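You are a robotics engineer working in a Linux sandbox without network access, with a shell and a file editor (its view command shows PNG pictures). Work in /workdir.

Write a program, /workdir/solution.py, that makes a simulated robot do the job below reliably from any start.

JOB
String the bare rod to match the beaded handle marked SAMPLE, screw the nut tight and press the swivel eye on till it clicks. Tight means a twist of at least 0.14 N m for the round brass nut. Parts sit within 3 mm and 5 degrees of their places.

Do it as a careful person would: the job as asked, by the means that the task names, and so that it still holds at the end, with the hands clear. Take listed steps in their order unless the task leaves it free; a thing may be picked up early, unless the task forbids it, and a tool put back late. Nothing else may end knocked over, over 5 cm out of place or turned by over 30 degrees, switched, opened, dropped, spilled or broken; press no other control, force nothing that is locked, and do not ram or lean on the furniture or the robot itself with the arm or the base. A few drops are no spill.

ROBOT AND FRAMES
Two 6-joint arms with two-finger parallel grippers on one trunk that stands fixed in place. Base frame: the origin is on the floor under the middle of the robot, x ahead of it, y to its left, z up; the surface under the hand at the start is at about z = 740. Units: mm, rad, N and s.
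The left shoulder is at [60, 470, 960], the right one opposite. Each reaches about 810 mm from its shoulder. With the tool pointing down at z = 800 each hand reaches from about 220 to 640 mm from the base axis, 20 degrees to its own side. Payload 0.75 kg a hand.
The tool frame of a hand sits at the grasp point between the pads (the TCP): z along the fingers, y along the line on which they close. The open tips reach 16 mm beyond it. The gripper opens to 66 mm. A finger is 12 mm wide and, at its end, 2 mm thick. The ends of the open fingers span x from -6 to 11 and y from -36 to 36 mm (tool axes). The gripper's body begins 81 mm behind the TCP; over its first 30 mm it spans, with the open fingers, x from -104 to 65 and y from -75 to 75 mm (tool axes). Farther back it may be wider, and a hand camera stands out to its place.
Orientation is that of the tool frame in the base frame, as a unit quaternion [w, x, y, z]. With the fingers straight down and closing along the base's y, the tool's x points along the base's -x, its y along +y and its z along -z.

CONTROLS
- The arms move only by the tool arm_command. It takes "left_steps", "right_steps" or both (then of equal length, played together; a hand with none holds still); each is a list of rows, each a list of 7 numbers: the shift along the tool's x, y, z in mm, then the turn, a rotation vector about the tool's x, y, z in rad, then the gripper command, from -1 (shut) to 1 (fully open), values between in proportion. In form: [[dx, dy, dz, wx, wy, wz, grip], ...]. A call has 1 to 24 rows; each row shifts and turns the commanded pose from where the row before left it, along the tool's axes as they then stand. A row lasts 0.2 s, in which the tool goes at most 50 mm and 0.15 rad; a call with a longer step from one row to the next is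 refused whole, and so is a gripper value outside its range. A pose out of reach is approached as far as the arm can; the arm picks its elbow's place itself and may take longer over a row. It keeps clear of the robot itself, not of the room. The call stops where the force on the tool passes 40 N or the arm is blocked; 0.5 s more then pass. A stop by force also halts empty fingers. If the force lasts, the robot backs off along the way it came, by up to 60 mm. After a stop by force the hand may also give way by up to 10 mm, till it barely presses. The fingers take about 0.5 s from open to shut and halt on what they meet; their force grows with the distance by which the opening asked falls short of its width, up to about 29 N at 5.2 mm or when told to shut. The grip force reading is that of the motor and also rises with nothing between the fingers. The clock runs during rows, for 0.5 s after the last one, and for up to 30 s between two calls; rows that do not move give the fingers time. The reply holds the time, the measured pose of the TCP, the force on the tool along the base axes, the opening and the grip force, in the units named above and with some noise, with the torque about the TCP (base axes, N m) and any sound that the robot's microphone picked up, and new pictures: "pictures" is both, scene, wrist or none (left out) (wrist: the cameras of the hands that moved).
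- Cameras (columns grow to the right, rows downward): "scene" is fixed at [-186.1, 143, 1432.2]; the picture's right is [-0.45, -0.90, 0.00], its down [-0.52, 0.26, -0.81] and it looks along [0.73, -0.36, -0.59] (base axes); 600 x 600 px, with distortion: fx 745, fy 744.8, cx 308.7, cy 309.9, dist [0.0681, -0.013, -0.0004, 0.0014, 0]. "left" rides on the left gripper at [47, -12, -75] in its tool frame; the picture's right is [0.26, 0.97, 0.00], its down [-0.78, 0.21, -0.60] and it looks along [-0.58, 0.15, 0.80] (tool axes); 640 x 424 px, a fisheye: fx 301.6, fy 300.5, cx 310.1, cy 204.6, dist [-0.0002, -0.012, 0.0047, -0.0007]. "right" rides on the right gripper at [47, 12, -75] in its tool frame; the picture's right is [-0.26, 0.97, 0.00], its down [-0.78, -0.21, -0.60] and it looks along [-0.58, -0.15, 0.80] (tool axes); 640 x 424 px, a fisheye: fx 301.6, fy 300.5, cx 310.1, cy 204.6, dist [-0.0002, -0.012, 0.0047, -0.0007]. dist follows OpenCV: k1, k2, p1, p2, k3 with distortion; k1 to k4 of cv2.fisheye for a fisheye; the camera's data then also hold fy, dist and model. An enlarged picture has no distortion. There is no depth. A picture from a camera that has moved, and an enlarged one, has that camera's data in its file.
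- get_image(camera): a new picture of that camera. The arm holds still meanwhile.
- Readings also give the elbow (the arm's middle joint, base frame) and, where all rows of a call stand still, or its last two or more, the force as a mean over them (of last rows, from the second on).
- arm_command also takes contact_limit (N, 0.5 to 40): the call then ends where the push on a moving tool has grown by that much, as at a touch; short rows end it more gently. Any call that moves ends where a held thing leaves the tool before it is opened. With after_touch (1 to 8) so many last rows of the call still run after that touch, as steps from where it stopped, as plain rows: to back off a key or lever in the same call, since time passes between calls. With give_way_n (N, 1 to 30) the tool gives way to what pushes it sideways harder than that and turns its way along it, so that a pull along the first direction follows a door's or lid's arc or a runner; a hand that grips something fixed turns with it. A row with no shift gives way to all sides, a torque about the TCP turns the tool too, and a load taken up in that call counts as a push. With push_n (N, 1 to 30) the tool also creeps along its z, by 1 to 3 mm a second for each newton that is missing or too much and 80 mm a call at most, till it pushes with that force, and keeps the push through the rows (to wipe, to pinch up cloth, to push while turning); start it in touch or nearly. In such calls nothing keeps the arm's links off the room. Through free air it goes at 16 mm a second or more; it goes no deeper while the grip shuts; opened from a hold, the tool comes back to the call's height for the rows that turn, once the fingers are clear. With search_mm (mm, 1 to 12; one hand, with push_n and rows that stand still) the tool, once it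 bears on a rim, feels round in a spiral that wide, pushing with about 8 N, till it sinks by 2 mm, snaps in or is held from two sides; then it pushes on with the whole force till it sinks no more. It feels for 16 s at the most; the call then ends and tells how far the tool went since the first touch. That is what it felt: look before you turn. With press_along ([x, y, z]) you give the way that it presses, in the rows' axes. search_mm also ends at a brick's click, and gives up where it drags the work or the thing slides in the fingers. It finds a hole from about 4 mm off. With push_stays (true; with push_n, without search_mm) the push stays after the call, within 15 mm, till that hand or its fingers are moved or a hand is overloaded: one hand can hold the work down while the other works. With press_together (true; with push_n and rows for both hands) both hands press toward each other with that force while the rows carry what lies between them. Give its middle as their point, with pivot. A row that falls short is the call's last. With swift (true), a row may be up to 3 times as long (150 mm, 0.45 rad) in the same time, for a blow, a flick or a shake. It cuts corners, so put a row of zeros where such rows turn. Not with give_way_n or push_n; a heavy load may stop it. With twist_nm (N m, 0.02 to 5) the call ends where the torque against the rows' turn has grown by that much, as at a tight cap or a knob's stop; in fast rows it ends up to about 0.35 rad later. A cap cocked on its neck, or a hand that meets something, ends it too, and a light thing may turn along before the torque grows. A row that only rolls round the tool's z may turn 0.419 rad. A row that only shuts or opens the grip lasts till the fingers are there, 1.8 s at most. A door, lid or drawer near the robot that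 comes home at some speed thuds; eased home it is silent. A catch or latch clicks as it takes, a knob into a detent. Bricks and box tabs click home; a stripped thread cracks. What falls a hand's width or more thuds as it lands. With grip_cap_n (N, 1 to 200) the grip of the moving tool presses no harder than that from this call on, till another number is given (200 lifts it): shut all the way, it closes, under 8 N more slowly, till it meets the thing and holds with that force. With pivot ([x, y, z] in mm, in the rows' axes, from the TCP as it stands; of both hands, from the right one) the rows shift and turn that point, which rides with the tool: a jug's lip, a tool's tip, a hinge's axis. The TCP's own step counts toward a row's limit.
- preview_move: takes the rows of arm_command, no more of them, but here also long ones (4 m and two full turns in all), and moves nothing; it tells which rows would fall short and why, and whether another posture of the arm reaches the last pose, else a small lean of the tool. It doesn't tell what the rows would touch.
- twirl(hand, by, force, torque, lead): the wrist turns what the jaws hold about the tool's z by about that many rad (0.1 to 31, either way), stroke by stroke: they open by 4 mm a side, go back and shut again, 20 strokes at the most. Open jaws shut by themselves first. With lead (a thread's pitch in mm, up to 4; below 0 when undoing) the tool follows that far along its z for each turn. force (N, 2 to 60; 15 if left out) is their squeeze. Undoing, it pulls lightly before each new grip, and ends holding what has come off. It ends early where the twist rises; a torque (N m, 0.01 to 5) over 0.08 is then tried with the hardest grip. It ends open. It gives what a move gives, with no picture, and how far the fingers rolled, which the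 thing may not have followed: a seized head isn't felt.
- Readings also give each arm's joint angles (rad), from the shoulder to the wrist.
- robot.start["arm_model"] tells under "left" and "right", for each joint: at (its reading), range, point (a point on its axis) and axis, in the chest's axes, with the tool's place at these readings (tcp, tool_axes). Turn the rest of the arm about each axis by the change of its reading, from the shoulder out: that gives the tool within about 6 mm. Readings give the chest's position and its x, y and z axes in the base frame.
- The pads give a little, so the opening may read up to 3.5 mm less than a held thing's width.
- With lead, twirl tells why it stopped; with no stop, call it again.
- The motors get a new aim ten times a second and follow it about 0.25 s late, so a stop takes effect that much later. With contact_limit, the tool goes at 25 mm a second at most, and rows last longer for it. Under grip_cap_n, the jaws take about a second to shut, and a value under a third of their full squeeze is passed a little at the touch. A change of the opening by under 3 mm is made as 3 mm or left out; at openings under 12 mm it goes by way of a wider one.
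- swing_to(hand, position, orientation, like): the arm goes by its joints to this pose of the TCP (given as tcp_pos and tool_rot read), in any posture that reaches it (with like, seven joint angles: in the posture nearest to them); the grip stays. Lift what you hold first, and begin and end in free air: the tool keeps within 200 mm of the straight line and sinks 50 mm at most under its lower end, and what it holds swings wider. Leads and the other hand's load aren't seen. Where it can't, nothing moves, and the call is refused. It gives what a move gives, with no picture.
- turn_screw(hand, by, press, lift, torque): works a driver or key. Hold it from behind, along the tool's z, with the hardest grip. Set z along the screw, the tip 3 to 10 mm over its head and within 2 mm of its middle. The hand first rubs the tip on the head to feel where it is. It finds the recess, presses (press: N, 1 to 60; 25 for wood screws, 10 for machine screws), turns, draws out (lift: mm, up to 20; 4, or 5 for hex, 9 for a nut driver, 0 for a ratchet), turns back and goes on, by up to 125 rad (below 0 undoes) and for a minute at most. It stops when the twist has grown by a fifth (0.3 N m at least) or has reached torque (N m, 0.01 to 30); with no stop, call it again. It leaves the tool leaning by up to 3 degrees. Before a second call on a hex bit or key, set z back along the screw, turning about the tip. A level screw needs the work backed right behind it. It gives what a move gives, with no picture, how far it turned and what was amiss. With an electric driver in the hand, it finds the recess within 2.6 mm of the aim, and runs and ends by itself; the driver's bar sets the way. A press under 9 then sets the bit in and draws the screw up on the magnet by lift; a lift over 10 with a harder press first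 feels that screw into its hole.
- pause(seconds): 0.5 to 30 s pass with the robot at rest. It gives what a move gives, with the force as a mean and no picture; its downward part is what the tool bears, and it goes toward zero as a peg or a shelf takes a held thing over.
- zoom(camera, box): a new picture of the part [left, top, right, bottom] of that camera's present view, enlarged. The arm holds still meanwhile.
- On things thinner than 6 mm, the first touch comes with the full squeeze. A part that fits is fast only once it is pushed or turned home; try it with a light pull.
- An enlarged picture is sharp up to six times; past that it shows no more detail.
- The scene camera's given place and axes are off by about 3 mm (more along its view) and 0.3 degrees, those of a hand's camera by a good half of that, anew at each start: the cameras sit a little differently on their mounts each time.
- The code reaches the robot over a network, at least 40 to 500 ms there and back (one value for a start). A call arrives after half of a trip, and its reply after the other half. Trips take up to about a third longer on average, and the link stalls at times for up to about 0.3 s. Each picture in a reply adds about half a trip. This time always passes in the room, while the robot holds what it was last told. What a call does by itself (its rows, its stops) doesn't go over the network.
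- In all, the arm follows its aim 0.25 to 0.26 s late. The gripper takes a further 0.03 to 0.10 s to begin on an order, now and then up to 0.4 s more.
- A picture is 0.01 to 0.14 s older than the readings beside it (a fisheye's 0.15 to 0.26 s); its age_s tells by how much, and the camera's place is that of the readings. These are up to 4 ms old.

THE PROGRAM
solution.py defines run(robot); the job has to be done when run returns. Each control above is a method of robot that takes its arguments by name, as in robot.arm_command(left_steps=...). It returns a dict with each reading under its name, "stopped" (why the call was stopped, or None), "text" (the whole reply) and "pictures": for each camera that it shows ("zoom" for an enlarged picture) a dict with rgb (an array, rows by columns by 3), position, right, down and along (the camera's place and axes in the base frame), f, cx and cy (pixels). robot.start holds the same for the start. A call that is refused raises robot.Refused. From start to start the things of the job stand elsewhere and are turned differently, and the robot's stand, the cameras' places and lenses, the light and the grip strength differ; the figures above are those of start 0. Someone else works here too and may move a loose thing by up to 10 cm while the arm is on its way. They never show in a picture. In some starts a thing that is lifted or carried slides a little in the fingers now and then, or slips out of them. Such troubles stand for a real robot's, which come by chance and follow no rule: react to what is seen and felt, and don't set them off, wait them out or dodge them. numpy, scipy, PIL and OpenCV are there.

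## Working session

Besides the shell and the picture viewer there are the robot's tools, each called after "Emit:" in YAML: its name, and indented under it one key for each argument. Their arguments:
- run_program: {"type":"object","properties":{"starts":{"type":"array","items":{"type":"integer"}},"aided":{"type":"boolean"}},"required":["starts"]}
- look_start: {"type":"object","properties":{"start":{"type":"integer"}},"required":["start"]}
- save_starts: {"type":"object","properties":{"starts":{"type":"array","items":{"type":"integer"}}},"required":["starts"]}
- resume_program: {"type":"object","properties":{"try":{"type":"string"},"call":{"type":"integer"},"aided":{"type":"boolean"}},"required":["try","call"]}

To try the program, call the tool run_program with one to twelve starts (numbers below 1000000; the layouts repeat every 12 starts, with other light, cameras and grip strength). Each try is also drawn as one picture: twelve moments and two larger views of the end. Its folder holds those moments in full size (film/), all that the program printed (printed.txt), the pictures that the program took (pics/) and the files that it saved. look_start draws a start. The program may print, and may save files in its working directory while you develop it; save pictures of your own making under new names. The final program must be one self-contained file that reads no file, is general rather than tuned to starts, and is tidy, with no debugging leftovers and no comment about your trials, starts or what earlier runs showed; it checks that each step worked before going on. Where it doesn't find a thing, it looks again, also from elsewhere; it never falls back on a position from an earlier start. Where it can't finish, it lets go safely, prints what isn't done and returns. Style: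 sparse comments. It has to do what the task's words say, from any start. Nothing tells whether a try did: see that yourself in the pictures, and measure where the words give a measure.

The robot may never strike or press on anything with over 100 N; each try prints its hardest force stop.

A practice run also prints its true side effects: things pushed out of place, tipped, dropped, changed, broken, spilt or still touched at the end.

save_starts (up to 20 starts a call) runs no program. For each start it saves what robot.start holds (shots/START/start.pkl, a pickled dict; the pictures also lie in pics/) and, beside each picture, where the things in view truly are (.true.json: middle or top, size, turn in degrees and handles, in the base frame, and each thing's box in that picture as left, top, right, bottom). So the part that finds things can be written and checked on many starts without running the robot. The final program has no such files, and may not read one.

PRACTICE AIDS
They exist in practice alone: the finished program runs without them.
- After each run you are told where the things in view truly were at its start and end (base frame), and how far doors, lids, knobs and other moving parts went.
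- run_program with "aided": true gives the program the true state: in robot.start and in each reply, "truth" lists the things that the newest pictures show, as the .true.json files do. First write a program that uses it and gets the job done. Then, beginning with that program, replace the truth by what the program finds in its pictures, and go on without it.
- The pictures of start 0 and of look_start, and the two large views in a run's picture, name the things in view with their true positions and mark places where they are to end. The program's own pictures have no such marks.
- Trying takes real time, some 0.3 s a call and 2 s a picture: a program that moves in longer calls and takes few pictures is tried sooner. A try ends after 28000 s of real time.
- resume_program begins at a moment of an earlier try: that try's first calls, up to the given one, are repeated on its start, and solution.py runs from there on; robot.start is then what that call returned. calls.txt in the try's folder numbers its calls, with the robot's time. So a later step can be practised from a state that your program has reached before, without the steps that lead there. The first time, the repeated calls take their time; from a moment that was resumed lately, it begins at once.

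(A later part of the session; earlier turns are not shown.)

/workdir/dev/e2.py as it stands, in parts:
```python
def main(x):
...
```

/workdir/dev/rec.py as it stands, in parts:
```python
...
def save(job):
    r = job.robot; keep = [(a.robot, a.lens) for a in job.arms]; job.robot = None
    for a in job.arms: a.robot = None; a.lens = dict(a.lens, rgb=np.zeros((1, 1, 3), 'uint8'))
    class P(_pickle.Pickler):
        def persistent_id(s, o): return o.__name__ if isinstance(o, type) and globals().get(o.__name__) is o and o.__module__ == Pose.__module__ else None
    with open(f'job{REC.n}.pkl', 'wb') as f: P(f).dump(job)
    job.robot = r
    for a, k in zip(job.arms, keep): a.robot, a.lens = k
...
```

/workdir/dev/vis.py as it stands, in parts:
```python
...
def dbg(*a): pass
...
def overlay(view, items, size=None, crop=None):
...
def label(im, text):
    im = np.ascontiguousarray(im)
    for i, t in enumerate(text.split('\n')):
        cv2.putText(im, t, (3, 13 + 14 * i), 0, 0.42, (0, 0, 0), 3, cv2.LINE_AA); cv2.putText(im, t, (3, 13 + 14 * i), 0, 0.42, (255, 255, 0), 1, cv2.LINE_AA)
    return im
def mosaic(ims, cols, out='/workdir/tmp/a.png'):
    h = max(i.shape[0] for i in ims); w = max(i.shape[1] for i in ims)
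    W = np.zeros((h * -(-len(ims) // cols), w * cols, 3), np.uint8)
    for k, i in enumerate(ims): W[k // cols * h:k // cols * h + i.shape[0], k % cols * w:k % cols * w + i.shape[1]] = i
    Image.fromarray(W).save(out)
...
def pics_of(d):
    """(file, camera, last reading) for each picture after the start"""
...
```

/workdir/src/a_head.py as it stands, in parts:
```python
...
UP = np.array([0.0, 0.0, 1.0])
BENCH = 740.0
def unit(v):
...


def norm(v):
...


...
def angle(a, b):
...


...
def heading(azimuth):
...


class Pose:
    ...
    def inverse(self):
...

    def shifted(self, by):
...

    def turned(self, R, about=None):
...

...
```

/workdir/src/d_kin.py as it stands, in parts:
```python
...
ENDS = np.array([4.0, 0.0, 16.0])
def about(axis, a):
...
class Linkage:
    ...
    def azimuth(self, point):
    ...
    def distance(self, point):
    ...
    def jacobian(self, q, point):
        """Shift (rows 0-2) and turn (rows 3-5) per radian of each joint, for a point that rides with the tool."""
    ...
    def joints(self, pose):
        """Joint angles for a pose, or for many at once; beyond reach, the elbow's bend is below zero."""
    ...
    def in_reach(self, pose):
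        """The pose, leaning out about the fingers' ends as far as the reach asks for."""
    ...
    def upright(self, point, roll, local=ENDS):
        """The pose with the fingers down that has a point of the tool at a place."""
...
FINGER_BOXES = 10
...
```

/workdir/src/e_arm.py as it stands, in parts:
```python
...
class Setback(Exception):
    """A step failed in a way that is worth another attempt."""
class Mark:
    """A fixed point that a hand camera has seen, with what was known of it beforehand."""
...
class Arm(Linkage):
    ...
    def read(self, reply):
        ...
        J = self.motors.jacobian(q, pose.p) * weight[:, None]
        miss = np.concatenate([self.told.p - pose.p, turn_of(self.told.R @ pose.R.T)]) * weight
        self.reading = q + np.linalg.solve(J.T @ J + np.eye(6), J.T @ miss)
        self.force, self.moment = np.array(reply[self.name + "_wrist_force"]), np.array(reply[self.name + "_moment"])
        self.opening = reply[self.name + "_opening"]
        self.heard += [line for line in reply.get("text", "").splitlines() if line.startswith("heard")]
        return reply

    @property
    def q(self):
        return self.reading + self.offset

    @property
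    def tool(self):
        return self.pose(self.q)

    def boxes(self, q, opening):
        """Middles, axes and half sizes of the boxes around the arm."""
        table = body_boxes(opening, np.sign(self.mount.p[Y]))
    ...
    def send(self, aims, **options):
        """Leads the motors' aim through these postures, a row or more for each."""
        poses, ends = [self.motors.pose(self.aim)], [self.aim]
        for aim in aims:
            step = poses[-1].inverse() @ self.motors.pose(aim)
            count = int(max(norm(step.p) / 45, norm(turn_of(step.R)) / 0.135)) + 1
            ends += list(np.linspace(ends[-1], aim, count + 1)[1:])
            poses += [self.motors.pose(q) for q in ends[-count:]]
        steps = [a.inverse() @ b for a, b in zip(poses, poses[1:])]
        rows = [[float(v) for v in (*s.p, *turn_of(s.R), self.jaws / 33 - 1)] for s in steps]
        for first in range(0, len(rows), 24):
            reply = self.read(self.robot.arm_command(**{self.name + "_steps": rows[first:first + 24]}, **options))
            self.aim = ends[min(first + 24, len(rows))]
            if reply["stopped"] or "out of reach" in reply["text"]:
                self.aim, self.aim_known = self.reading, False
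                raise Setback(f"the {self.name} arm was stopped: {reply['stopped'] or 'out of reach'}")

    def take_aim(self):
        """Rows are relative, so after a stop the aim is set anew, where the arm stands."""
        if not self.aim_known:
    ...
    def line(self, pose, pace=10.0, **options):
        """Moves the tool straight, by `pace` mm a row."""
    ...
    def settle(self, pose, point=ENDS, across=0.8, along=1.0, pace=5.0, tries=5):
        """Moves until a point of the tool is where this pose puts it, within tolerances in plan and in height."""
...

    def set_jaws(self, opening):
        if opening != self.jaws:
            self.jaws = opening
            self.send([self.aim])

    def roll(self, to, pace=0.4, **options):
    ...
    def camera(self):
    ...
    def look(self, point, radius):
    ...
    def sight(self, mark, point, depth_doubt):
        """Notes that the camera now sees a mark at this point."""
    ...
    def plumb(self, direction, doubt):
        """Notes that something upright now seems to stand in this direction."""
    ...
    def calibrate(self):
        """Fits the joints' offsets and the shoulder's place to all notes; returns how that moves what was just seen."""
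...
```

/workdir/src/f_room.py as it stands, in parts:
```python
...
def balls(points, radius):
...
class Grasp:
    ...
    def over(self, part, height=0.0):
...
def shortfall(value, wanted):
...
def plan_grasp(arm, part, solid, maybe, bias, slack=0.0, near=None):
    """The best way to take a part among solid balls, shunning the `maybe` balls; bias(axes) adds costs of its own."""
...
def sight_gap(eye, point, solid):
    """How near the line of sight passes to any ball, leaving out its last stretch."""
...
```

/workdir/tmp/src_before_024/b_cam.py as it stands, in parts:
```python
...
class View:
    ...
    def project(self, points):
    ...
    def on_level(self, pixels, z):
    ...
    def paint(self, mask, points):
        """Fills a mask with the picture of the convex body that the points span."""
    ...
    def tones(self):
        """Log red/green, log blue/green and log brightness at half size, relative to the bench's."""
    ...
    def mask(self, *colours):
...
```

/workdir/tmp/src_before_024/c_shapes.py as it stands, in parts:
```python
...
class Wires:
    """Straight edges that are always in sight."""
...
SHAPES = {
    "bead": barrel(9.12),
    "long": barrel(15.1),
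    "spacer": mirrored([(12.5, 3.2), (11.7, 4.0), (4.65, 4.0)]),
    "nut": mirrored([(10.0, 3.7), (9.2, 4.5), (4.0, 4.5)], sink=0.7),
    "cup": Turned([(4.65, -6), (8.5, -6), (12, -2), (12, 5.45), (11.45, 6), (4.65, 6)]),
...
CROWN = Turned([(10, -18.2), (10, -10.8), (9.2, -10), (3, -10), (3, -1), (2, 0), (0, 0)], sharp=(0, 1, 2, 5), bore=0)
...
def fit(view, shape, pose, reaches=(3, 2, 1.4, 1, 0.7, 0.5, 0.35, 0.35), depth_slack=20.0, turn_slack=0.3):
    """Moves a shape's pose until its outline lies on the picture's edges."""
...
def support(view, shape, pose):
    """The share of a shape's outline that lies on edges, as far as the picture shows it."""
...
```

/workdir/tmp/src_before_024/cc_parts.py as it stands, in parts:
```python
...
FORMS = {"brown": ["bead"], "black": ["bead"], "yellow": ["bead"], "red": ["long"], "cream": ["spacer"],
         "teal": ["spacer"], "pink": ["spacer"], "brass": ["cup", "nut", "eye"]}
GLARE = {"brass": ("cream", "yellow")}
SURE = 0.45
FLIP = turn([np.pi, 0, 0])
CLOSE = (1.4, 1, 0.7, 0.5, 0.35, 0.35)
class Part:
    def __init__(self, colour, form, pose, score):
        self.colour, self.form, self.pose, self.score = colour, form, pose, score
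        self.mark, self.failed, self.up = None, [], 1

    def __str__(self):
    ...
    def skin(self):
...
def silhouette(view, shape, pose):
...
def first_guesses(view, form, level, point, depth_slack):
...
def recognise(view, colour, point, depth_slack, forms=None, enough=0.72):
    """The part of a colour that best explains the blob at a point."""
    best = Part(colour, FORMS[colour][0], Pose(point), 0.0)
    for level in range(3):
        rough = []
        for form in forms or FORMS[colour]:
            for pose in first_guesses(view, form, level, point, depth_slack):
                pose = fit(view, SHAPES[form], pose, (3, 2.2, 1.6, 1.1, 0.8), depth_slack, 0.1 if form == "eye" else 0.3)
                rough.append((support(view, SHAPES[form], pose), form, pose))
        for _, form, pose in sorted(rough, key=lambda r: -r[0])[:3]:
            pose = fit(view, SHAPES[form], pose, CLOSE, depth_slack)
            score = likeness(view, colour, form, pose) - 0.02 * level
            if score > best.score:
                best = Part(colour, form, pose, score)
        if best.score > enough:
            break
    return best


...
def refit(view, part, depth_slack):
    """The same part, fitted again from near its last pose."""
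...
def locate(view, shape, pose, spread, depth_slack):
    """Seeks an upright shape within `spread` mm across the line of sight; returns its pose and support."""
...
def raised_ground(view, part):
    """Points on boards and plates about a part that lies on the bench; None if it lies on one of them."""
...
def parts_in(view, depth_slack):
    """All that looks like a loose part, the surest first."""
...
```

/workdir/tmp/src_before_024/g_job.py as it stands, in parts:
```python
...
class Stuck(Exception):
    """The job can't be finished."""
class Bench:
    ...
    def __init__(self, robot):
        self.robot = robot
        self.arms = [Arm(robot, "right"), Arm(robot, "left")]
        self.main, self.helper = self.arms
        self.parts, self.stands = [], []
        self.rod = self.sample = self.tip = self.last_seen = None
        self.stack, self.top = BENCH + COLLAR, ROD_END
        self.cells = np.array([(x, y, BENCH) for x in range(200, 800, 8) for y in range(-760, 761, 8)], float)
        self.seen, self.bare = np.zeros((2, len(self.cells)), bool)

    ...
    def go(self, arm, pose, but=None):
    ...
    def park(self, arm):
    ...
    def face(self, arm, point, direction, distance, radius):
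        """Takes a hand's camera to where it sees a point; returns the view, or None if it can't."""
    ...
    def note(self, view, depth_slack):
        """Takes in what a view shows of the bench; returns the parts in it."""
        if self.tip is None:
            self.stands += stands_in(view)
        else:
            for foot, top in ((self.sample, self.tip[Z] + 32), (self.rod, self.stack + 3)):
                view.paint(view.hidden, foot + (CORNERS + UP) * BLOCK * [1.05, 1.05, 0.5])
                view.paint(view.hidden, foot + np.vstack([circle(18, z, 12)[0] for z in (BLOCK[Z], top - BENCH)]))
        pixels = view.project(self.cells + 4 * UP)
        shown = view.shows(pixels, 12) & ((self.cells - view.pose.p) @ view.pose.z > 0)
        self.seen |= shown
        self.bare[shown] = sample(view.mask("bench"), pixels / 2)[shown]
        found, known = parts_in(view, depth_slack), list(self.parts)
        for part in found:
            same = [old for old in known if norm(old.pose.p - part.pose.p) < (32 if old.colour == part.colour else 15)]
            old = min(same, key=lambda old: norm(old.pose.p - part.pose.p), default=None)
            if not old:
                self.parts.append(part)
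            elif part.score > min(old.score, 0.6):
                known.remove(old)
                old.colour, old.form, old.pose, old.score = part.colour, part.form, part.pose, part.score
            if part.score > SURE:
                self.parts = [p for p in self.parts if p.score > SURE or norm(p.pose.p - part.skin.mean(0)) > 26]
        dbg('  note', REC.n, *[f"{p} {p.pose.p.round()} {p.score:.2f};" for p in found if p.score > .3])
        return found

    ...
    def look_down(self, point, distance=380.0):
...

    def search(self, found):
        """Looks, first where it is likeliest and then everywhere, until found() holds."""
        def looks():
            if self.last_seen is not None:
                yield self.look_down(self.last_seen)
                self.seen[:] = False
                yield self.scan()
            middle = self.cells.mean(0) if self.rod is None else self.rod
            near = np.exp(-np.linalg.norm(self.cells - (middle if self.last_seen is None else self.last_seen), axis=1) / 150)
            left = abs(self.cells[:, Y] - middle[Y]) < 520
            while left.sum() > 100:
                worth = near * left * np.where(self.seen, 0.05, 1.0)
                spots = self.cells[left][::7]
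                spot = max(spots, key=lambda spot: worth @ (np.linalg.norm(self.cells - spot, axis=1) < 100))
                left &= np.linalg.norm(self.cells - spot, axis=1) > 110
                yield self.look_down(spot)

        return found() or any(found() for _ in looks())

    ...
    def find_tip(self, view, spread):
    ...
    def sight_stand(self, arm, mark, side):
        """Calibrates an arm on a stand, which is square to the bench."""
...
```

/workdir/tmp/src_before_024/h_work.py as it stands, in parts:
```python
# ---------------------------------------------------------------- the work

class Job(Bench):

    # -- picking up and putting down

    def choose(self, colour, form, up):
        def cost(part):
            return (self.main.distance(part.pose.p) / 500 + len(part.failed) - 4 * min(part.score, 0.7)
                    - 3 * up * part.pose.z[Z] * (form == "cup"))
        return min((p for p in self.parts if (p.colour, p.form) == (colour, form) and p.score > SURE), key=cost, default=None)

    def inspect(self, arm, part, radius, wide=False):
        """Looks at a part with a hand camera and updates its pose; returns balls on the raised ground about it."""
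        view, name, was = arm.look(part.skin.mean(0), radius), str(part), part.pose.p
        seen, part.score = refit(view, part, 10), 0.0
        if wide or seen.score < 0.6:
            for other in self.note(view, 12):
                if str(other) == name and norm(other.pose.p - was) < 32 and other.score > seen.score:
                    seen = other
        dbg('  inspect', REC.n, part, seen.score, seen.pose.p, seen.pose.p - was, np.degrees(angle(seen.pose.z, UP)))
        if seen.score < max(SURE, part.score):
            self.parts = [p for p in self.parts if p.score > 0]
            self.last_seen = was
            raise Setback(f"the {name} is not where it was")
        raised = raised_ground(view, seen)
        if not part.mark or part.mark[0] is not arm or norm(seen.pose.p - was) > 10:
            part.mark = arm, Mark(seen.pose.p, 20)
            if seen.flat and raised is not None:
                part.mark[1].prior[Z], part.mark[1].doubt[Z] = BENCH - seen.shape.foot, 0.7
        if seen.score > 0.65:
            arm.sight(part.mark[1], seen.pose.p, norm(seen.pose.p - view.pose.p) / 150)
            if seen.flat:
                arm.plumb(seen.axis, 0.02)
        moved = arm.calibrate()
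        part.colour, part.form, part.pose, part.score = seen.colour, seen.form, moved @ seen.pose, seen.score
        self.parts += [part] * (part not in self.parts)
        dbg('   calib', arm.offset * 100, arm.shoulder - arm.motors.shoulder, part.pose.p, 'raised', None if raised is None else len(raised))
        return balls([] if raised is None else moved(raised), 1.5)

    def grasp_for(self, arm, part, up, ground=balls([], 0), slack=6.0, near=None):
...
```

```bash
cd /workdir && python3 - <<'EOF'
def sub(path, old, new):
    s = open(path).read(); assert s.count(old) == 1, (path, old, s.count(old)); open(path, 'w').write(s.replace(old, new))
P='src/cc_parts.py'
sub(P, 'SURE = 0.45\n', 'LIKELY, SURE = 0.45, 0.58\n')
sub(P, '''    def __init__(self, colour, form, pose, score):
        self.colour, self.form, self.pose, self.score = colour, form, pose, score
        self.mark, self.failed, self.up = None, [], 1
''', '''    """A loose part; `up` tells which way its z has to point on the rod (0: either)."""

    def __init__(self, colour, form, pose=None, score=0.0, up=0):
        self.colour, self.form, self.pose, self.score, self.up = colour, form, pose, score, up
        self.mark, self.failed = None, []
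''')
sub(P, '''            for pose in first_guesses(view, form, level, point, depth_slack):
''', '''            middle = view.on_level(view.project(point), BENCH + 4 - SHAPES[form].foot)
            for pose in first_guesses(view, form, level, middle, depth_slack):
''')
sub(P, '''        for _, form, pose in sorted(rough, key=lambda r: -r[0])[:3]:
''', '''        rough = [(form, pose) for _, form, pose in sorted(rough, key=lambda r: -r[0])[:3]]
        for form, pose in rough + [(form, pose @ Pose(2 * UP, FLIP)) for form, pose in rough[:1] if form == "cup"]:
''')
G='src/g_job.py'
s=open(G).read().replace('SURE','LIKELY'); open(G,'w').write(s)
sub(G, '''            elif part.score > min(old.score, 0.6):
''', '''            elif part.score > (min(old.score, SURE) if part.resembles(old) else old.score):
''')
sub(P, '''    @property
    def shape(self):
''', '''    def resembles(self, other):
        return str(self) == str(other) and (self.form != "cup" or self.pose.z @ other.pose.z > 0)

    @property
    def shape(self):
''')
sub(G, '''    def search(self, found):
        """Looks, first where it is likeliest and then everywhere, until found() holds."""
        def looks():
            if self.last_seen is not None:
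                yield self.look_down(self.last_seen)
                self.seen[:] = False
''', '''    def search(self, found, hints=()):
        """Looks, first where it is likeliest and then everywhere, until found() holds."""
        def looks():
            for place in hints:
                yield self.look_down(place, 230)
            if self.last_seen is not None:
                self.seen[:] = False
''')
open('src/h_work.py','w').write('''# ---------------------------------------------------------------- the work

FREE_RUN = {"nut": 13.0, "eye": 7.0}
JOINT_STIFFNESS = np.array([43, 265, 227, 30, 37, 10.4]) * 1e3


class Job(Bench):

    # -- picking up and putting down

    def candidates(self, wanted, least):
        def cost(part):
            return (self.main.distance(part.pose.p) / 500 + len(part.failed) - 8 * min(part.score, 0.65)
                    - 3 * wanted.up * part.pose.z[Z] * (part.form == "cup"))
        return sorted((part for part in self.parts if str(part) == str(wanted) and part.score > least), key=cost)

    def choose(self, wanted):
        def found():
            return any(part.form != "cup" or wanted.up * part.pose.z[Z] > -0.5 or part.failed for part in self.candidates(wanted, SURE))

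        self.search(found, [part.pose.p for part in self.candidates(wanted, 0.3)[:3]])
        if not self.candidates(wanted, LIKELY):
            raise Stuck(f"no {wanted} was found")
        return self.candidates(wanted, LIKELY)[0]

    def inspect(self, arm, part, radius, wide=False):
        """Looks at a part with a hand camera and updates its pose; returns balls on the raised ground about it."""
        view, name, was = arm.look(part.skin.mean(0), radius), str(part), part.pose.p
        seen, part.score = refit(view, part, 10), 0.0
        if wide or seen.score < SURE:
            for other in self.note(view, 12):
                if str(other) == name and norm(other.pose.p - was) < 32 and other.score > seen.score + 0.05:
                    seen = other
        dbg('  inspect', REC.n, part, seen.score, seen.pose.p, seen.pose.p - was, np.degrees(angle(seen.pose.z, UP)))
        if seen.score < max(LIKELY, part.score - 0.05):
            self.parts = [p for p in self.parts if p.score > 0]
            self.lost = was
            raise Setback(f"the {name} is not where it was")
        raised = raised_ground(view, seen)
        if not part.mark or part.mark[0] is not arm or norm(seen.pose.p - was) > 10:
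            part.mark = arm, Mark(seen.pose.p, 20)
            if seen.flat and raised is not None:
                part.mark[1].prior[Z], part.mark[1].doubt[Z] = BENCH - seen.shape.foot, 0.7
        if seen.score > 0.65:
            arm.sight(part.mark[1], seen.pose.p, norm(seen.pose.p - view.pose.p) / 150)
            if seen.flat:
                arm.plumb(seen.axis, 0.02)
        moved = arm.calibrate()
        part.colour, part.form, part.pose, part.score = seen.colour, seen.form, moved @ seen.pose, seen.score
        self.parts += [part] * (part not in self.parts)
        dbg('   calib', arm.offset * 100, arm.shoulder - arm.motors.shoulder, part.pose.p, 'raised', None if raised is None else len(raised))
        return balls([] if raised is None else moved(raised), 1.5)

    def grasp_for(self, arm, part, up, ground=balls([], 0), slack=6.0, near=None):
        down = -up * part.pose.z if up else -part.axis
        at_rod = self.main.upright(self.tip + 28 * UP + 18 * heading(self.main.azimuth(self.tip)), 0)
        least = 1.2 * angle(at_rod.z, -UP) * (arm is self.main)

        def bias(axes):
            lean = np.arccos(np.clip(axes[..., Z] @ down, -1, 1))
            again = sum(abs(axes[..., Y] @ tried[:, Y]) > 0.9 for hand, tried in part.failed if hand is arm)
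            return (0.25 if part.form == "eye" else 1.0) * np.minimum(lean ** 2, 1.5 * lean) + 3 * (lean < least - 0.01) + 0.7 * again

        grasp = plan_grasp(arm, part, self.solid(arm, part), ground, bias, slack, near)
        dbg('  grasp', arm.name, *([grasp.cost, grasp.opening, arm.joints(grasp.over(part)), 'lean', angle(grasp.R[:, Z], -UP), least] if grasp else []))
        return grasp

    def approach(self, arm, part, up, grasp):
        """Brings the open fingers about a part, looking anew as they come nearer."""
        arm.jaws = 56.0
        for height, radius in ((80, 70), (45, 45)):
            self.go(arm, grasp.over(part, height), part)
            was = part.pose
            ground = self.inspect(arm, part, radius, wide=height > 50)
            if part.form == "cup" and up * part.pose.z[Z] < -0.5 < up * was.z[Z]:
                raise Setback("that cup lies the other way up")
            grasp = self.grasp_for(arm, part, up, ground, 1.0, arm.q)
            if not grasp:
                raise Setback(f"there is no room to take the {part}")
        self.go(arm, grasp.over(part, 45), part)
        arm.jaws = grasp.opening
        arm.line(grasp.over(part, part.skin[:, Z].max() - part.pose.p[Z] + 14), 7)
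        was, score = part.pose, part.score
        self.inspect(arm, part, 30)
        if max(score, part.score) < SURE and not part.failed:
            raise Setback(f"that may not be the {part}")
        if norm(was.p - part.pose.p) > 7 or abs(was.z @ part.pose.z) < 0.97:
            raise Setback(f"the {part} has moved")
        arm.settle(grasp.over(part, 9), across=1.5, along=3, tries=2)
        arm.line(grasp.over(part, 3.5), 4, rest=0)
        arm.settle(grasp.over(part), across=1.5, pace=3, tries=4)

    def take(self, arm, part, up, grasp):
        try:
            self.approach(arm, part, up, grasp)
            tool = arm.tool
            arm.set_jaws(0.0)
            dbg('  closed', REC.n, arm.opening)
            if not arm.holds(part.shape):
                raise Setback(f"the fingers missed the {part}")
        except Setback:
            part.failed.append((arm, arm.tool.R))
            raise
        hold = tool.inverse() @ part.pose
        self.parts.remove(part)
        arm.load = Part(part.colour, part.form, Pose(hold.p * [1, 0, 1], hold.R), part.score, up or np.copysign(1, part.pose.z[Z]))
        arm.line(tool.shifted(45 * UP), 9)
        self.check_load(arm)

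    def check_load(self, arm, view=None):
        """Finds how the load sits between the fingers."""
        load, tool = arm.load, arm.tool
        view = view or arm.look(tool(load.skin.mean(0)), load.shape.extent + 8)
        seen = refit(view, Part(load.colour, load.form, tool @ load.pose), 4)
        if seen.score < 0.7:
            for tilt, x, z in ((0, 4, 0), (0, -4, 0), (0, 0, 5), (0.4, 0, 0), (-0.4, 0, 0), (0.8, 0, 0), (-0.8, 0, 0)):
                pose = tool @ load.pose.turned(about(Y, tilt)).shifted([x, 0, z])
                seen = max(seen, refit(view, Part(load.colour, load.form, pose), 4), key=lambda part: part.score)
        hold = tool.inverse() @ seen.pose
        dbg('  load', REC.n, seen.score, arm.opening, hold.p, hold.p - load.pose.p, np.degrees(angle(hold.z, load.pose.z)), hold.z)
        load.score = seen.score
        if seen.score > 0.35:
            load.pose = hold

    def free_spots(self, arm):
        """Bare places on the bench that this arm and the main one reach well, the best first."""
        solid = self.solid(arm)
        taken = np.vstack([self.cells[~self.bare], solid[solid[:, Z] < BENCH + 30, :3]])
        room = cKDTree(taken[:, :2]).query(self.cells[:, :2])[0]
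        cost = 6 * shortfall(room, 65) + np.maximum(0, 300 - self.cells[:, X]) ** 2 / 5000
        for hand, easy in ((arm, 590), (self.main, 550)):
            away = np.linalg.norm((self.cells - hand.shoulder)[:, :2], axis=1)
            cost += (np.maximum(0, away - easy) ** 2 + np.maximum(0, 400 - away) ** 2) / 8000
        for foot in (self.rod, self.sample):
            cost += np.maximum(0, 140 - np.linalg.norm(self.cells - foot, axis=1)) ** 2 / 2500
        cost[room < 26] = np.inf
        while np.isfinite(cost.min()):
            spot = self.cells[cost.argmin()]
            cost[np.linalg.norm(self.cells - spot, axis=1) < 50] = np.inf
            yield spot

    def plan_put(self, arm, spot):
        """The tool's pose that lays the load on a spot, as nearly the right way up as can be; or None."""
        load, solid, best = arm.load, self.solid(arm), (np.inf, None)
        if load.form == "eye":
            lies = [(0, about(X, 1.8)), (0, about(X, -1.8))]
        else:
            lies = [(abs(tilt), about(Y, tilt) @ load.mouth.R.T @ load.pose.R) for tilt in (0, 0.25, -0.25, 1.5, -1.5, 1.7, -1.7, np.pi)]
        for (cost, R), yaw in product(lies, np.arange(24) * np.pi / 12):
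            pose = Pose(spot - (load.shape.skin @ R[Z]).min() * UP, about(Z, yaw) @ R) @ load.pose.inverse()
            postures = [arm.joints(pose.shifted(height * UP)) for height in (0, 50)]
            cost = 4 * cost + 2 * shortfall(arm.ease(postures).min(), 0.45)
            if arm.ease(postures).min() > 0.02 and cost < best[0]:
                gaps, lowest = arm.gaps(postures, arm.opening + 14, solid)
                cost += 5 * shortfall(gaps.min(), 25) + 0.1 * norm((postures[1] - arm.q)[[3, 5]])
                if gaps.min() > 6 and lowest[:, FINGER_BOXES:].min() > BENCH + 12 and cost < best[0]:
                    best = cost, pose.shifted(max(0, BENCH + 0.5 - lowest.min()) * UP)
        return best[1]

    def put_down(self, arm):
        pose = next(filter(None, (self.plan_put(arm, spot) for spot in islice(self.free_spots(arm), 6))), None)
        if not pose:
            raise Stuck(f"there is no place to put the {arm.load} down")
        dbg('  put', pose.p, arm.joints(pose))
        self.go(arm, pose.shifted(50 * UP))
        arm.line(pose.shifted(7 * UP), 8, rest=0)
        arm.line(pose.shifted(-1.5 * UP), 2.5, learn=0)
        self.parts.append(Part(arm.load.colour, arm.load.form, arm.tool @ arm.load.pose, 0.9))
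        arm.let_go()
        arm.line(pose.shifted(50 * UP), 10, rest=0)

    def pick(self, wanted):
        """Picks a part up with the main hand or, where that reaches it badly, with the other."""
        part = self.choose(wanted)
        dbg('== fetch', part, part.pose.p, part.score, 'call', REC.n, 't', REC.t)
        self.park(self.helper)
        arm, grasp = self.main, self.grasp_for(self.main, part, wanted.up)
        if not grasp or grasp.cost > 3:
            self.park(self.main)
            other = self.grasp_for(self.helper, part, wanted.up)
            if other and (not grasp or other.cost + 3 < grasp.cost):
                arm, grasp = self.helper, other
        if not grasp:
            part.failed.append((None, None))
            self.lost = part.pose.p
            raise Setback(f"the {part} can't be reached")
        if not arm.sightings:
            self.sight_stand(arm, Mark(self.rod, 1.5), 0.0)
        self.take(arm, part, wanted.up, grasp)

    def fetch(self, wanted):
        """Gets a part into the main hand, held so that it can go onto the rod; returns the plan for that."""
        for _ in range(5):
            if not (self.main.load or self.helper.load):
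                self.pick(wanted)
            if self.main.load and self.main.load.score > 0.35 and (plan := self.plan_mount()):
                return plan
            self.put_down(self.main if self.main.load else self.helper)
        raise Setback(f"no good hold of the {wanted} was found")

    # -- stringing

    def over_rod(self, yaw, height):
        """The tool's pose that has the load's mouth at a height over the rod's tip."""
        return Pose(self.tip + height * UP, about(Z, yaw)) @ self.main.load.mouth.inverse()

    def peek(self, yaw, height):
        """Like over_rod, but so far aside that the camera sees the tip past the load and the fingers."""
        arm, pose = self.main, self.over_rod(yaw, height)
        fingers = [np.linspace((9, y, 16), (24, y, -45), 20) for y in (-arm.opening / 2, arm.opening / 2)]
        blind = np.vstack([arm.load.skin, *fingers])
        for aside, way in product(range(0, 30, 2), (0, 0.8, -0.8, 1.6, -1.6)):
            tool = pose.shifted(aside * heading(yaw + way))
            if sight_gap(self.tip, tool(arm.mount.p), balls(tool(blind), 0)) > 5.5:
                break
        return tool

    def plan_mount(self):
        """The best yaw of the hand about the rod, and how far down it the hand can take the load; or None."""
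        arm, solid, best = self.main, self.solid(self.main), (np.inf, None)
        deepest = FREE_RUN.get(arm.load.form, self.tip[Z] - self.stack - 4)
        for yaw in arm.azimuth(self.tip) + np.arange(-12, 12) * np.pi / 12:
            poses = [self.peek(yaw, 22), self.peek(yaw, 12), self.over_rod(yaw, 22)]
            for depth in {min(deepest, depth) for depth in (70, 45, 25)}:
                postures = [arm.joints(pose) for pose in (*poses, self.over_rod(yaw, -depth))]
                ease = arm.ease(postures).min()
                if ease > 0.03 and (gap := arm.gaps(postures, arm.opening, solid)[0][:, FINGER_BOXES + 2:].min()) > 8:
                    cost = 2 * shortfall(ease, 0.6) + 5 * shortfall(gap, 25) + 0.05 * norm(postures[0][[3, 5]]) ** 2 - depth / 100
                    best = min(best, (cost, (yaw, depth)))
        dbg('  mount', best)
        return best[1]

    def line_up(self, yaw):
        """Brings the load's mouth just over the rod's tip."""
        arm = self.main
        self.tip_mark = Mark(self.tip_mark.p, [3, 3, 1.5])
        self.go(arm, self.peek(yaw, 22))
        for height, spread in ((None, 6), (12, 2)):
            if height:
                arm.line(self.peek(yaw, height), 6)
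            view = arm.look((self.tip + arm.tool(arm.load.pose.p)) / 2, arm.load.shape.extent + 18)
            self.check_load(arm, view)
            if arm.load.score < 0.35:
                raise Setback(f"the {arm.load} is not seen in the hand")
            for body in arm.load.shape.bodies:
                view.paint(view.hidden, (arm.tool @ arm.load.pose)(body * 1.04))
            self.find_tip(view, spread)
        arm.line(self.over_rod(yaw, 8), 5, rest=0)
        arm.settle(self.over_rod(yaw, 3), arm.load.mouth.p, along=2, pace=3)

    def lower(self, yaw, depth):
        """Takes the load down the rod; the soft arm stays behind if the bore has missed the tip or binds."""
        arm, mouth = self.main, self.main.load.mouth.p
        for down in sorted({min(depth, down) for down in (2, 8, 14, depth)}):
            pose = self.over_rod(yaw, -down)
            arm.line(pose, 2.5 if down < 15 else 6, learn=0.2)
            lag = arm.tool(mouth) - pose(mouth)
            dbg('  down', REC.n, down, lag, arm.force)
            if down > 2 and lag[Z] > down - 3 or norm(lag[:2]) > 6:
                raise Setback(f"the {arm.load} did not go onto the rod")

    def spot(self, view, part):
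        """Seeks a part near its place on the rod, and updates its pose if it is there."""
        poses = [part.pose.turned(about(Z, a)) for a in np.arange(12 if part.form == "eye" else 1) * np.pi / 12]
        pose, score = max((locate(view, part.shape, pose, 5, 2) for pose in poses), key=lambda seen: seen[1])
        if part.form == "eye":
            pose = fit(view, part.shape, pose, (2, *CLOSE), 4, 0.1)
            score = support(view, part.shape, pose)
        inside = (silhouette(view, part.shape, pose) > 0) & (view.hidden[::2, ::2] == 0)
        filled = view.mask(part.colour, *GLARE.get(part.colour, ()))[inside].sum() / (inside.sum() + 1)
        dbg('  spot', REC.n, part, score, filled, pose.p - part.pose.p, pose.z)
        if score > 0.48 and filled > 0.25:
            part.pose = pose
            return True

    def on_rod(self, part):
        """Whether a part is seen at its place on the rod, from here or from either side."""
        arm, middle = self.main, part.skin.mean(0)
        views = (self.face(arm, middle, heading(arm.azimuth(middle) + side) - UP, 220, 40) for side in (0.9, -0.9, 0))
        return self.spot(arm.look(middle, 40), part) or any(view and self.spot(view, part) for view in views)

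    def string(self, part):
        arm = self.main
        yaw, depth = self.fetch(part)
        away = self.over_rod(yaw, 22)
        try:
            self.line_up(yaw)
            self.lower(yaw, depth)
        except Setback:
            self.take_stock()
            if arm.load or norm((arm.tool(ENDS) - self.tip)[:2]) > 40:
                raise
        arm.let_go()
        arm.line(arm.tool @ Pose(-45 * UP) if part.form == "eye" else away, 10)
        foot = self.tip[Z] - FREE_RUN[part.form] if part.form in FREE_RUN else self.stack
        part.pose = Pose([*self.tip[:2], foot - part.shape.foot], FLIP if part.up < 0 else None)
        below, self.stack = self.stack, foot + round(part.shape.height)
        if not self.on_rod(part):
            self.stack, self.lost = below, self.rod
            raise Setback(f"the {part} is not on the rod")

    # -- the nut

    def stroke(self, sweep, pace, grip, twist, pads):
        """Grips the nut and turns it; returns whether the given twist (N m) was reached."""
        arm = self.main
        arm.take_aim()
        arm.roll(-sweep / 2)
        pose = arm.upright(self.tip - 17 * UP, -sweep / 2, pads)
        if norm(arm.tool(pads) - pose(pads)) > 1.3:
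            arm.settle(pose, pads, across=1.0, pace=3)
        arm.set_jaws(0.0, grip)
        if not arm.holds(SHAPES["nut"]):
            raise Setback("the fingers missed the nut")
        stopped = arm.roll(sweep / 2, pace, twist_nm=twist)
        dbg('  stroke', REC.n, twist, stopped, arm.q[5] + sweep / 2, arm.opening, arm.tool(pads) - pose(pads), arm.moment)
        reached = stopped and "twist" in stopped and arm.holds(SHAPES["nut"])
        arm.set_jaws(32.0)
        return reached

    def tighten(self, nut):
        arm = self.main
        arm.jaws = 36.0
        self.go(arm, arm.upright(self.tip + 14 * UP, 0))
        if not self.spot(arm.look(nut.pose.p, 30), nut):
            raise Setback("the nut is not seen on the rod")
        self.tip[:2] = nut.pose.p[:2]
        arm.line(arm.upright(self.tip - 12 * UP, 0, (0, 0, 16)), 5)
        for _ in range(16):
            if self.stroke(5.4, 0.4, 10, 0.08, (0, 0, 16)):
                self.stroke(0.9, 0.04, 200, 0.23, (3, 0, 16))
                if any(self.stroke(0.9, 0.04, 200, twist, (3, 0, 16)) for twist in (0.2, 0.18, 0.16)):
                    break
        else:
            raise Setback("the nut does not come tight")
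        self.stack, self.top = self.tip[Z] - 10, CROWN
        self.lift_clear(arm)

    # -- the eye

    def comes_off(self):
        """Pulls lightly at the gripped eye: if it is fast, the handle comes along and stays still in the hand's picture."""
        arm, tool = self.main, self.main.tool
        shoulder = tool.inverse()(self.tip - 19 * UP + 11 * unit((arm.camera.pose.p - self.tip) * [1, 1, 0]))
        before = arm.look(tool(shoulder), 20)
        arm.settle(tool.shifted(5 * UP), across=3, along=2, pace=2, tries=2)
        after = arm.look(arm.tool(shoulder), 20)
        arm.line(tool.shifted(-2 * UP), 2, learn=0)
        pixel, scale = before.project(tool(shoulder)), before.scale(tool(shoulder))
        half = int(5 * scale)
        patch = cv2.getRectSubPix(before.rgb, (2 * half + 1,) * 2, tuple(map(float, pixel)))
        place = cv2.minMaxLoc(cv2.matchTemplate(after.rgb, patch, cv2.TM_CCOEFF_NORMED))[3]
        dbg('  pull', REC.n, (np.add(place, half) - pixel) / scale)
        return norm(np.add(place, half) - pixel) > 0.7 * scale

    def press(self, eye):
        """Takes the eye's ring between the fingers and presses on its socket with their ends."""
        arm = self.main
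        arm.jaws = 40.0
        for height in (48, 28):
            roll = (arm.azimuth(eye.pose.p) - np.arctan2(*eye.pose.R[1::-1, X]) + np.pi / 2) % np.pi - np.pi / 2
            pose = arm.upright(eye.pose.p + height * UP, roll)
            self.go(arm, pose) if height > 40 else arm.line(pose, 6)
            if not self.spot(arm.look(eye.skin.mean(0), 35), eye):
                raise Setback("the eye is not seen on the rod")
        arm.jaws = 22.0
        arm.settle(arm.upright(eye.pose.p + 8.5 * UP, roll), pace=4)
        arm.set_jaws(0.0, 6)
        dbg('  ring', REC.n, arm.opening)
        if not 2 < arm.opening < 8:
            raise Setback("the fingers missed the eye's ring")
        arm.line(arm.tool.shifted(-2 * UP), 2, learn=0)
        aim, per_newton, arm.heard = arm.aim, arm.jacobian(arm.q, arm.tool(ENDS))[Z] / JOINT_STIFFNESS, []
        for force in range(6, 46, 3):
            arm.send([aim - force * per_newton] * 2)
            dbg('  press', REC.n, force, arm.force, arm.tool(ENDS) - eye.pose.p, arm.opening)
            clicked = any(word in sound for sound in arm.heard for word in ("click", "snap"))
            if clicked or norm(arm.force) > 33:
                break
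        arm.send(list(np.linspace(arm.aim, aim, 5)))
        if self.comes_off() and not clicked:
            raise Setback("the eye did not click")
        arm.set_jaws(30.0)
        self.lift_clear(arm)

    # -- setbacks

    def lift_clear(self, arm):
        ends = arm.tool(ENDS)
        at_rod = self.tip is not None and norm((ends - self.tip)[:2]) < 30
        rise = (max(self.tip[Z], self.stack) + 22 if at_rod else BENCH + 50) - ends[Z]
        if rise > 3:
            arm.line(arm.in_reach(arm.tool.shifted(rise * UP)), 6, learn=0)

    def take_stock(self):
        reply = self.robot.pause(seconds=0.5)
        for arm in self.arms:
            arm.read(reply)
            if arm.load and arm.opening < 4:
                arm.load, self.lost = None, arm.tool.p

    def recover(self):
        """Frees the hands after a setback, and looks where a part has gone missing."""
        self.take_stock()
        for arm in self.arms:
            if not arm.load and arm.jaws == 0:
                arm.let_go()
            self.lift_clear(arm)
        if self.lost is not None:
            self.last_seen, self.lost = self.lost, None
            self.look_down(self.last_seen)

    def attempt(self, step, *details, tries=8):
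        reason = None
        for _ in range(tries):
            try:
                if reason:
                    self.recover()
                return step(*details)
            except (Setback, self.robot.Refused) as trouble:
                reason = trouble
                dbg('SETBACK', REC.n, trouble)
                save(self)
        raise Stuck(reason)

    def leave(self):
        self.lost = None
        self.recover()
        for arm in self.arms:
            if arm.load:
                self.put_down(arm)
        for arm in self.arms:
            self.park(arm)


def run(robot):
    job = Job(robot)
    to_do = ["string the rod", "tighten the nut", "press the eye on"]
    try:
        beads = [Part(colour, FORMS[colour][0]) for colour in job.attempt(job.survey, tries=3)]
        for part in (Part("brass", "cup", up=1), *beads, Part("brass", "cup", up=-1)):
            job.attempt(job.string, part)
            save(job)
        for part, fasten in ((Part("brass", "nut"), job.tighten), (Part("brass", "eye", up=1), job.press)):
            to_do.pop(0)
            job.attempt(job.string, part)
            save(job)
            job.attempt(fasten, part, tries=4)
            save(job)
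    except Stuck as reason:
        print(f"Not done: {', '.join(to_do)} ({reason}).")
    try:
        job.attempt(job.leave, tries=3)
    except Stuck as reason:
        print(f"The hands could not be taken clear ({reason}).")


''')
sub(G, 'self.rod = self.sample = self.tip = self.last_seen = None', 'self.rod = self.sample = self.tip = self.tip_mark = self.lost = self.last_seen = None')
E='src/e_arm.py'
sub(E, '''    def set_jaws(self, opening):
        if opening != self.jaws:
            self.jaws = opening
            self.send([self.aim])
''', '''    def set_jaws(self, opening, force=200):
        self.jaws = min(opening, 66.0)
        self.send([self.aim], grip_cap_n=force)

    def let_go(self):
        self.load = None
        self.set_jaws(max(self.opening, 15) + 16)

    def holds(self, shape):
        return -4.5 < self.opening - 2 * shape.radius < 1.5
''')
sub(E, '''                raise Setback(f"the {self.name} arm was stopped: {reply['stopped'] or 'out of reach'}")
''', '''                raise Setback(f"the {self.name} arm was stopped: {reply['stopped'] or 'out of reach'}")
            if self.load and self.opening < 4:
                raise Setback(f"the {self.load} has slipped out")
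''')
EOF
grep -h -i -E "twist|torque" runs/016_start0/trace.txt runs/023_start0/trace.txt | grep '#' | head -5 | cut -c1-300
cat > tmp/t20.py <<'EOF'
exec(open('dev/vis.py').read())
import time
for s,n,col in ((0,36,'brass'),(0,40,'brass'),(0,181,'red'),(0,183,'pink')):
    d=f'runs/012_start{s}'
    f={r['n']:f for f,c,r in pics_of(d)}[n]
    v=load(f); t=time.time()
    print(n,[(str(p),p.pose.p.round().tolist(),round(p.score,2),round(p.pose.z[2],1)) for p in parts_in(v,12) if p.score>.25],round(time.time()-t,1))
EOF
python3 tmp/t20.py
```

```text
  # 56 arm_command stopped in row 5 (right hand): the torque grew by the amount asked; the commanded pose is now the measured one
  # 9 arm_command stopped in row 4 (right hand): the torque grew by the amount asked; the commanded pose is now the measured one
  # 21 arm_command stopped in row 6 (right hand): the torque grew by the amount asked; the commanded pose is now the measured one
  # 33 arm_command stopped in row 11 (right hand): the torque grew by the amount asked; the commanded pose is now the measured one
  # 42 arm_command stopped in row 11 (right hand): the torque grew by the amount asked; the commanded pose is now the measured one
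36 [('brass nut', [573.0, -262.0, 743.0], np.float64(0.8), np.float64(1.0)), ('brass cup', [642.0, -267.0, 741.0], np.float64(0.67), np.float64(-1.0))] 2.2
40 [('brass cup', [456.0, -529.0, 751.0], np.float64(0.54), np.float64(1.0))] 2.3
181 [('red bead', [593.0, -468.0, 761.0], np.float64(0.7), np.float64(1.0))] 0.8
183 [('red bead', [591.0, -469.0, 758.0], np.float64(0.95), np.float64(1.0)), ('cream spacer', [513.0, -474.0, 737.0], np.float64(0.7), np.float64(1.0)), ('brass eye', [614.0, -390.0, 768.0], np.float64(0.27), np.float64(-0.2))] 5.9
```

```bash
cd /workdir && sed -i 's/"twist" in stopped/"torque" in stopped/' src/h_work.py && cat > tmp/t21.py <<'EOF'
exec(open('dev/vis.py').read())
ims=[]
for s,n in ((0,36),(0,40),(0,183)):
    d=f'runs/012_start{s}'
    v=load({r['n']:f for f,c,r in pics_of(d)}[n])
    p=[p for p in parts_in(v,12) if p.form in ('cup','spacer')][0]
    ims.append(overlay(v,[(Wires([[(0,0,0),(0,0,.1)]]),p.pose)],330,24))
    for pose in (p.pose,p.pose@Pose(2*UP,FLIP)):
        q=refit(v,Part(p.colour,p.form,pose),12)
        ims.append(label(overlay(v,[(q.shape,q.pose)],330,24),f'{q.score:.2f} {q.pose.z[2]:.1f} {np.degrees(angle(v.pose.p-q.pose.p,UP)):.0f}deg'))
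    ins=silhouette(v,p.shape,p.pose)>0
    print(np.percentile(v.tones[ins],[10,50,90],axis=0), v.rgb[::2,::2][ins].mean(0))
mosaic(ims,3)
EOF
python3 tmp/t21.py
```

```text
[[ 0.4  -0.52 -0.07]
 [ 0.44 -0.49  0.55]
 [ 0.45 -0.44  0.69]] [174.52 143.69  78.02]
[[ 0.22 -0.56 -0.23]
 [ 0.32 -0.22  0.07]
 [ 0.43  0.    0.71]] [151.47 142.34 105.06]
[[0.35 0.17 0.36]
 [0.4  0.19 0.73]
 [0.53 0.24 0.74]] [225.97 191.32 214.75]
```

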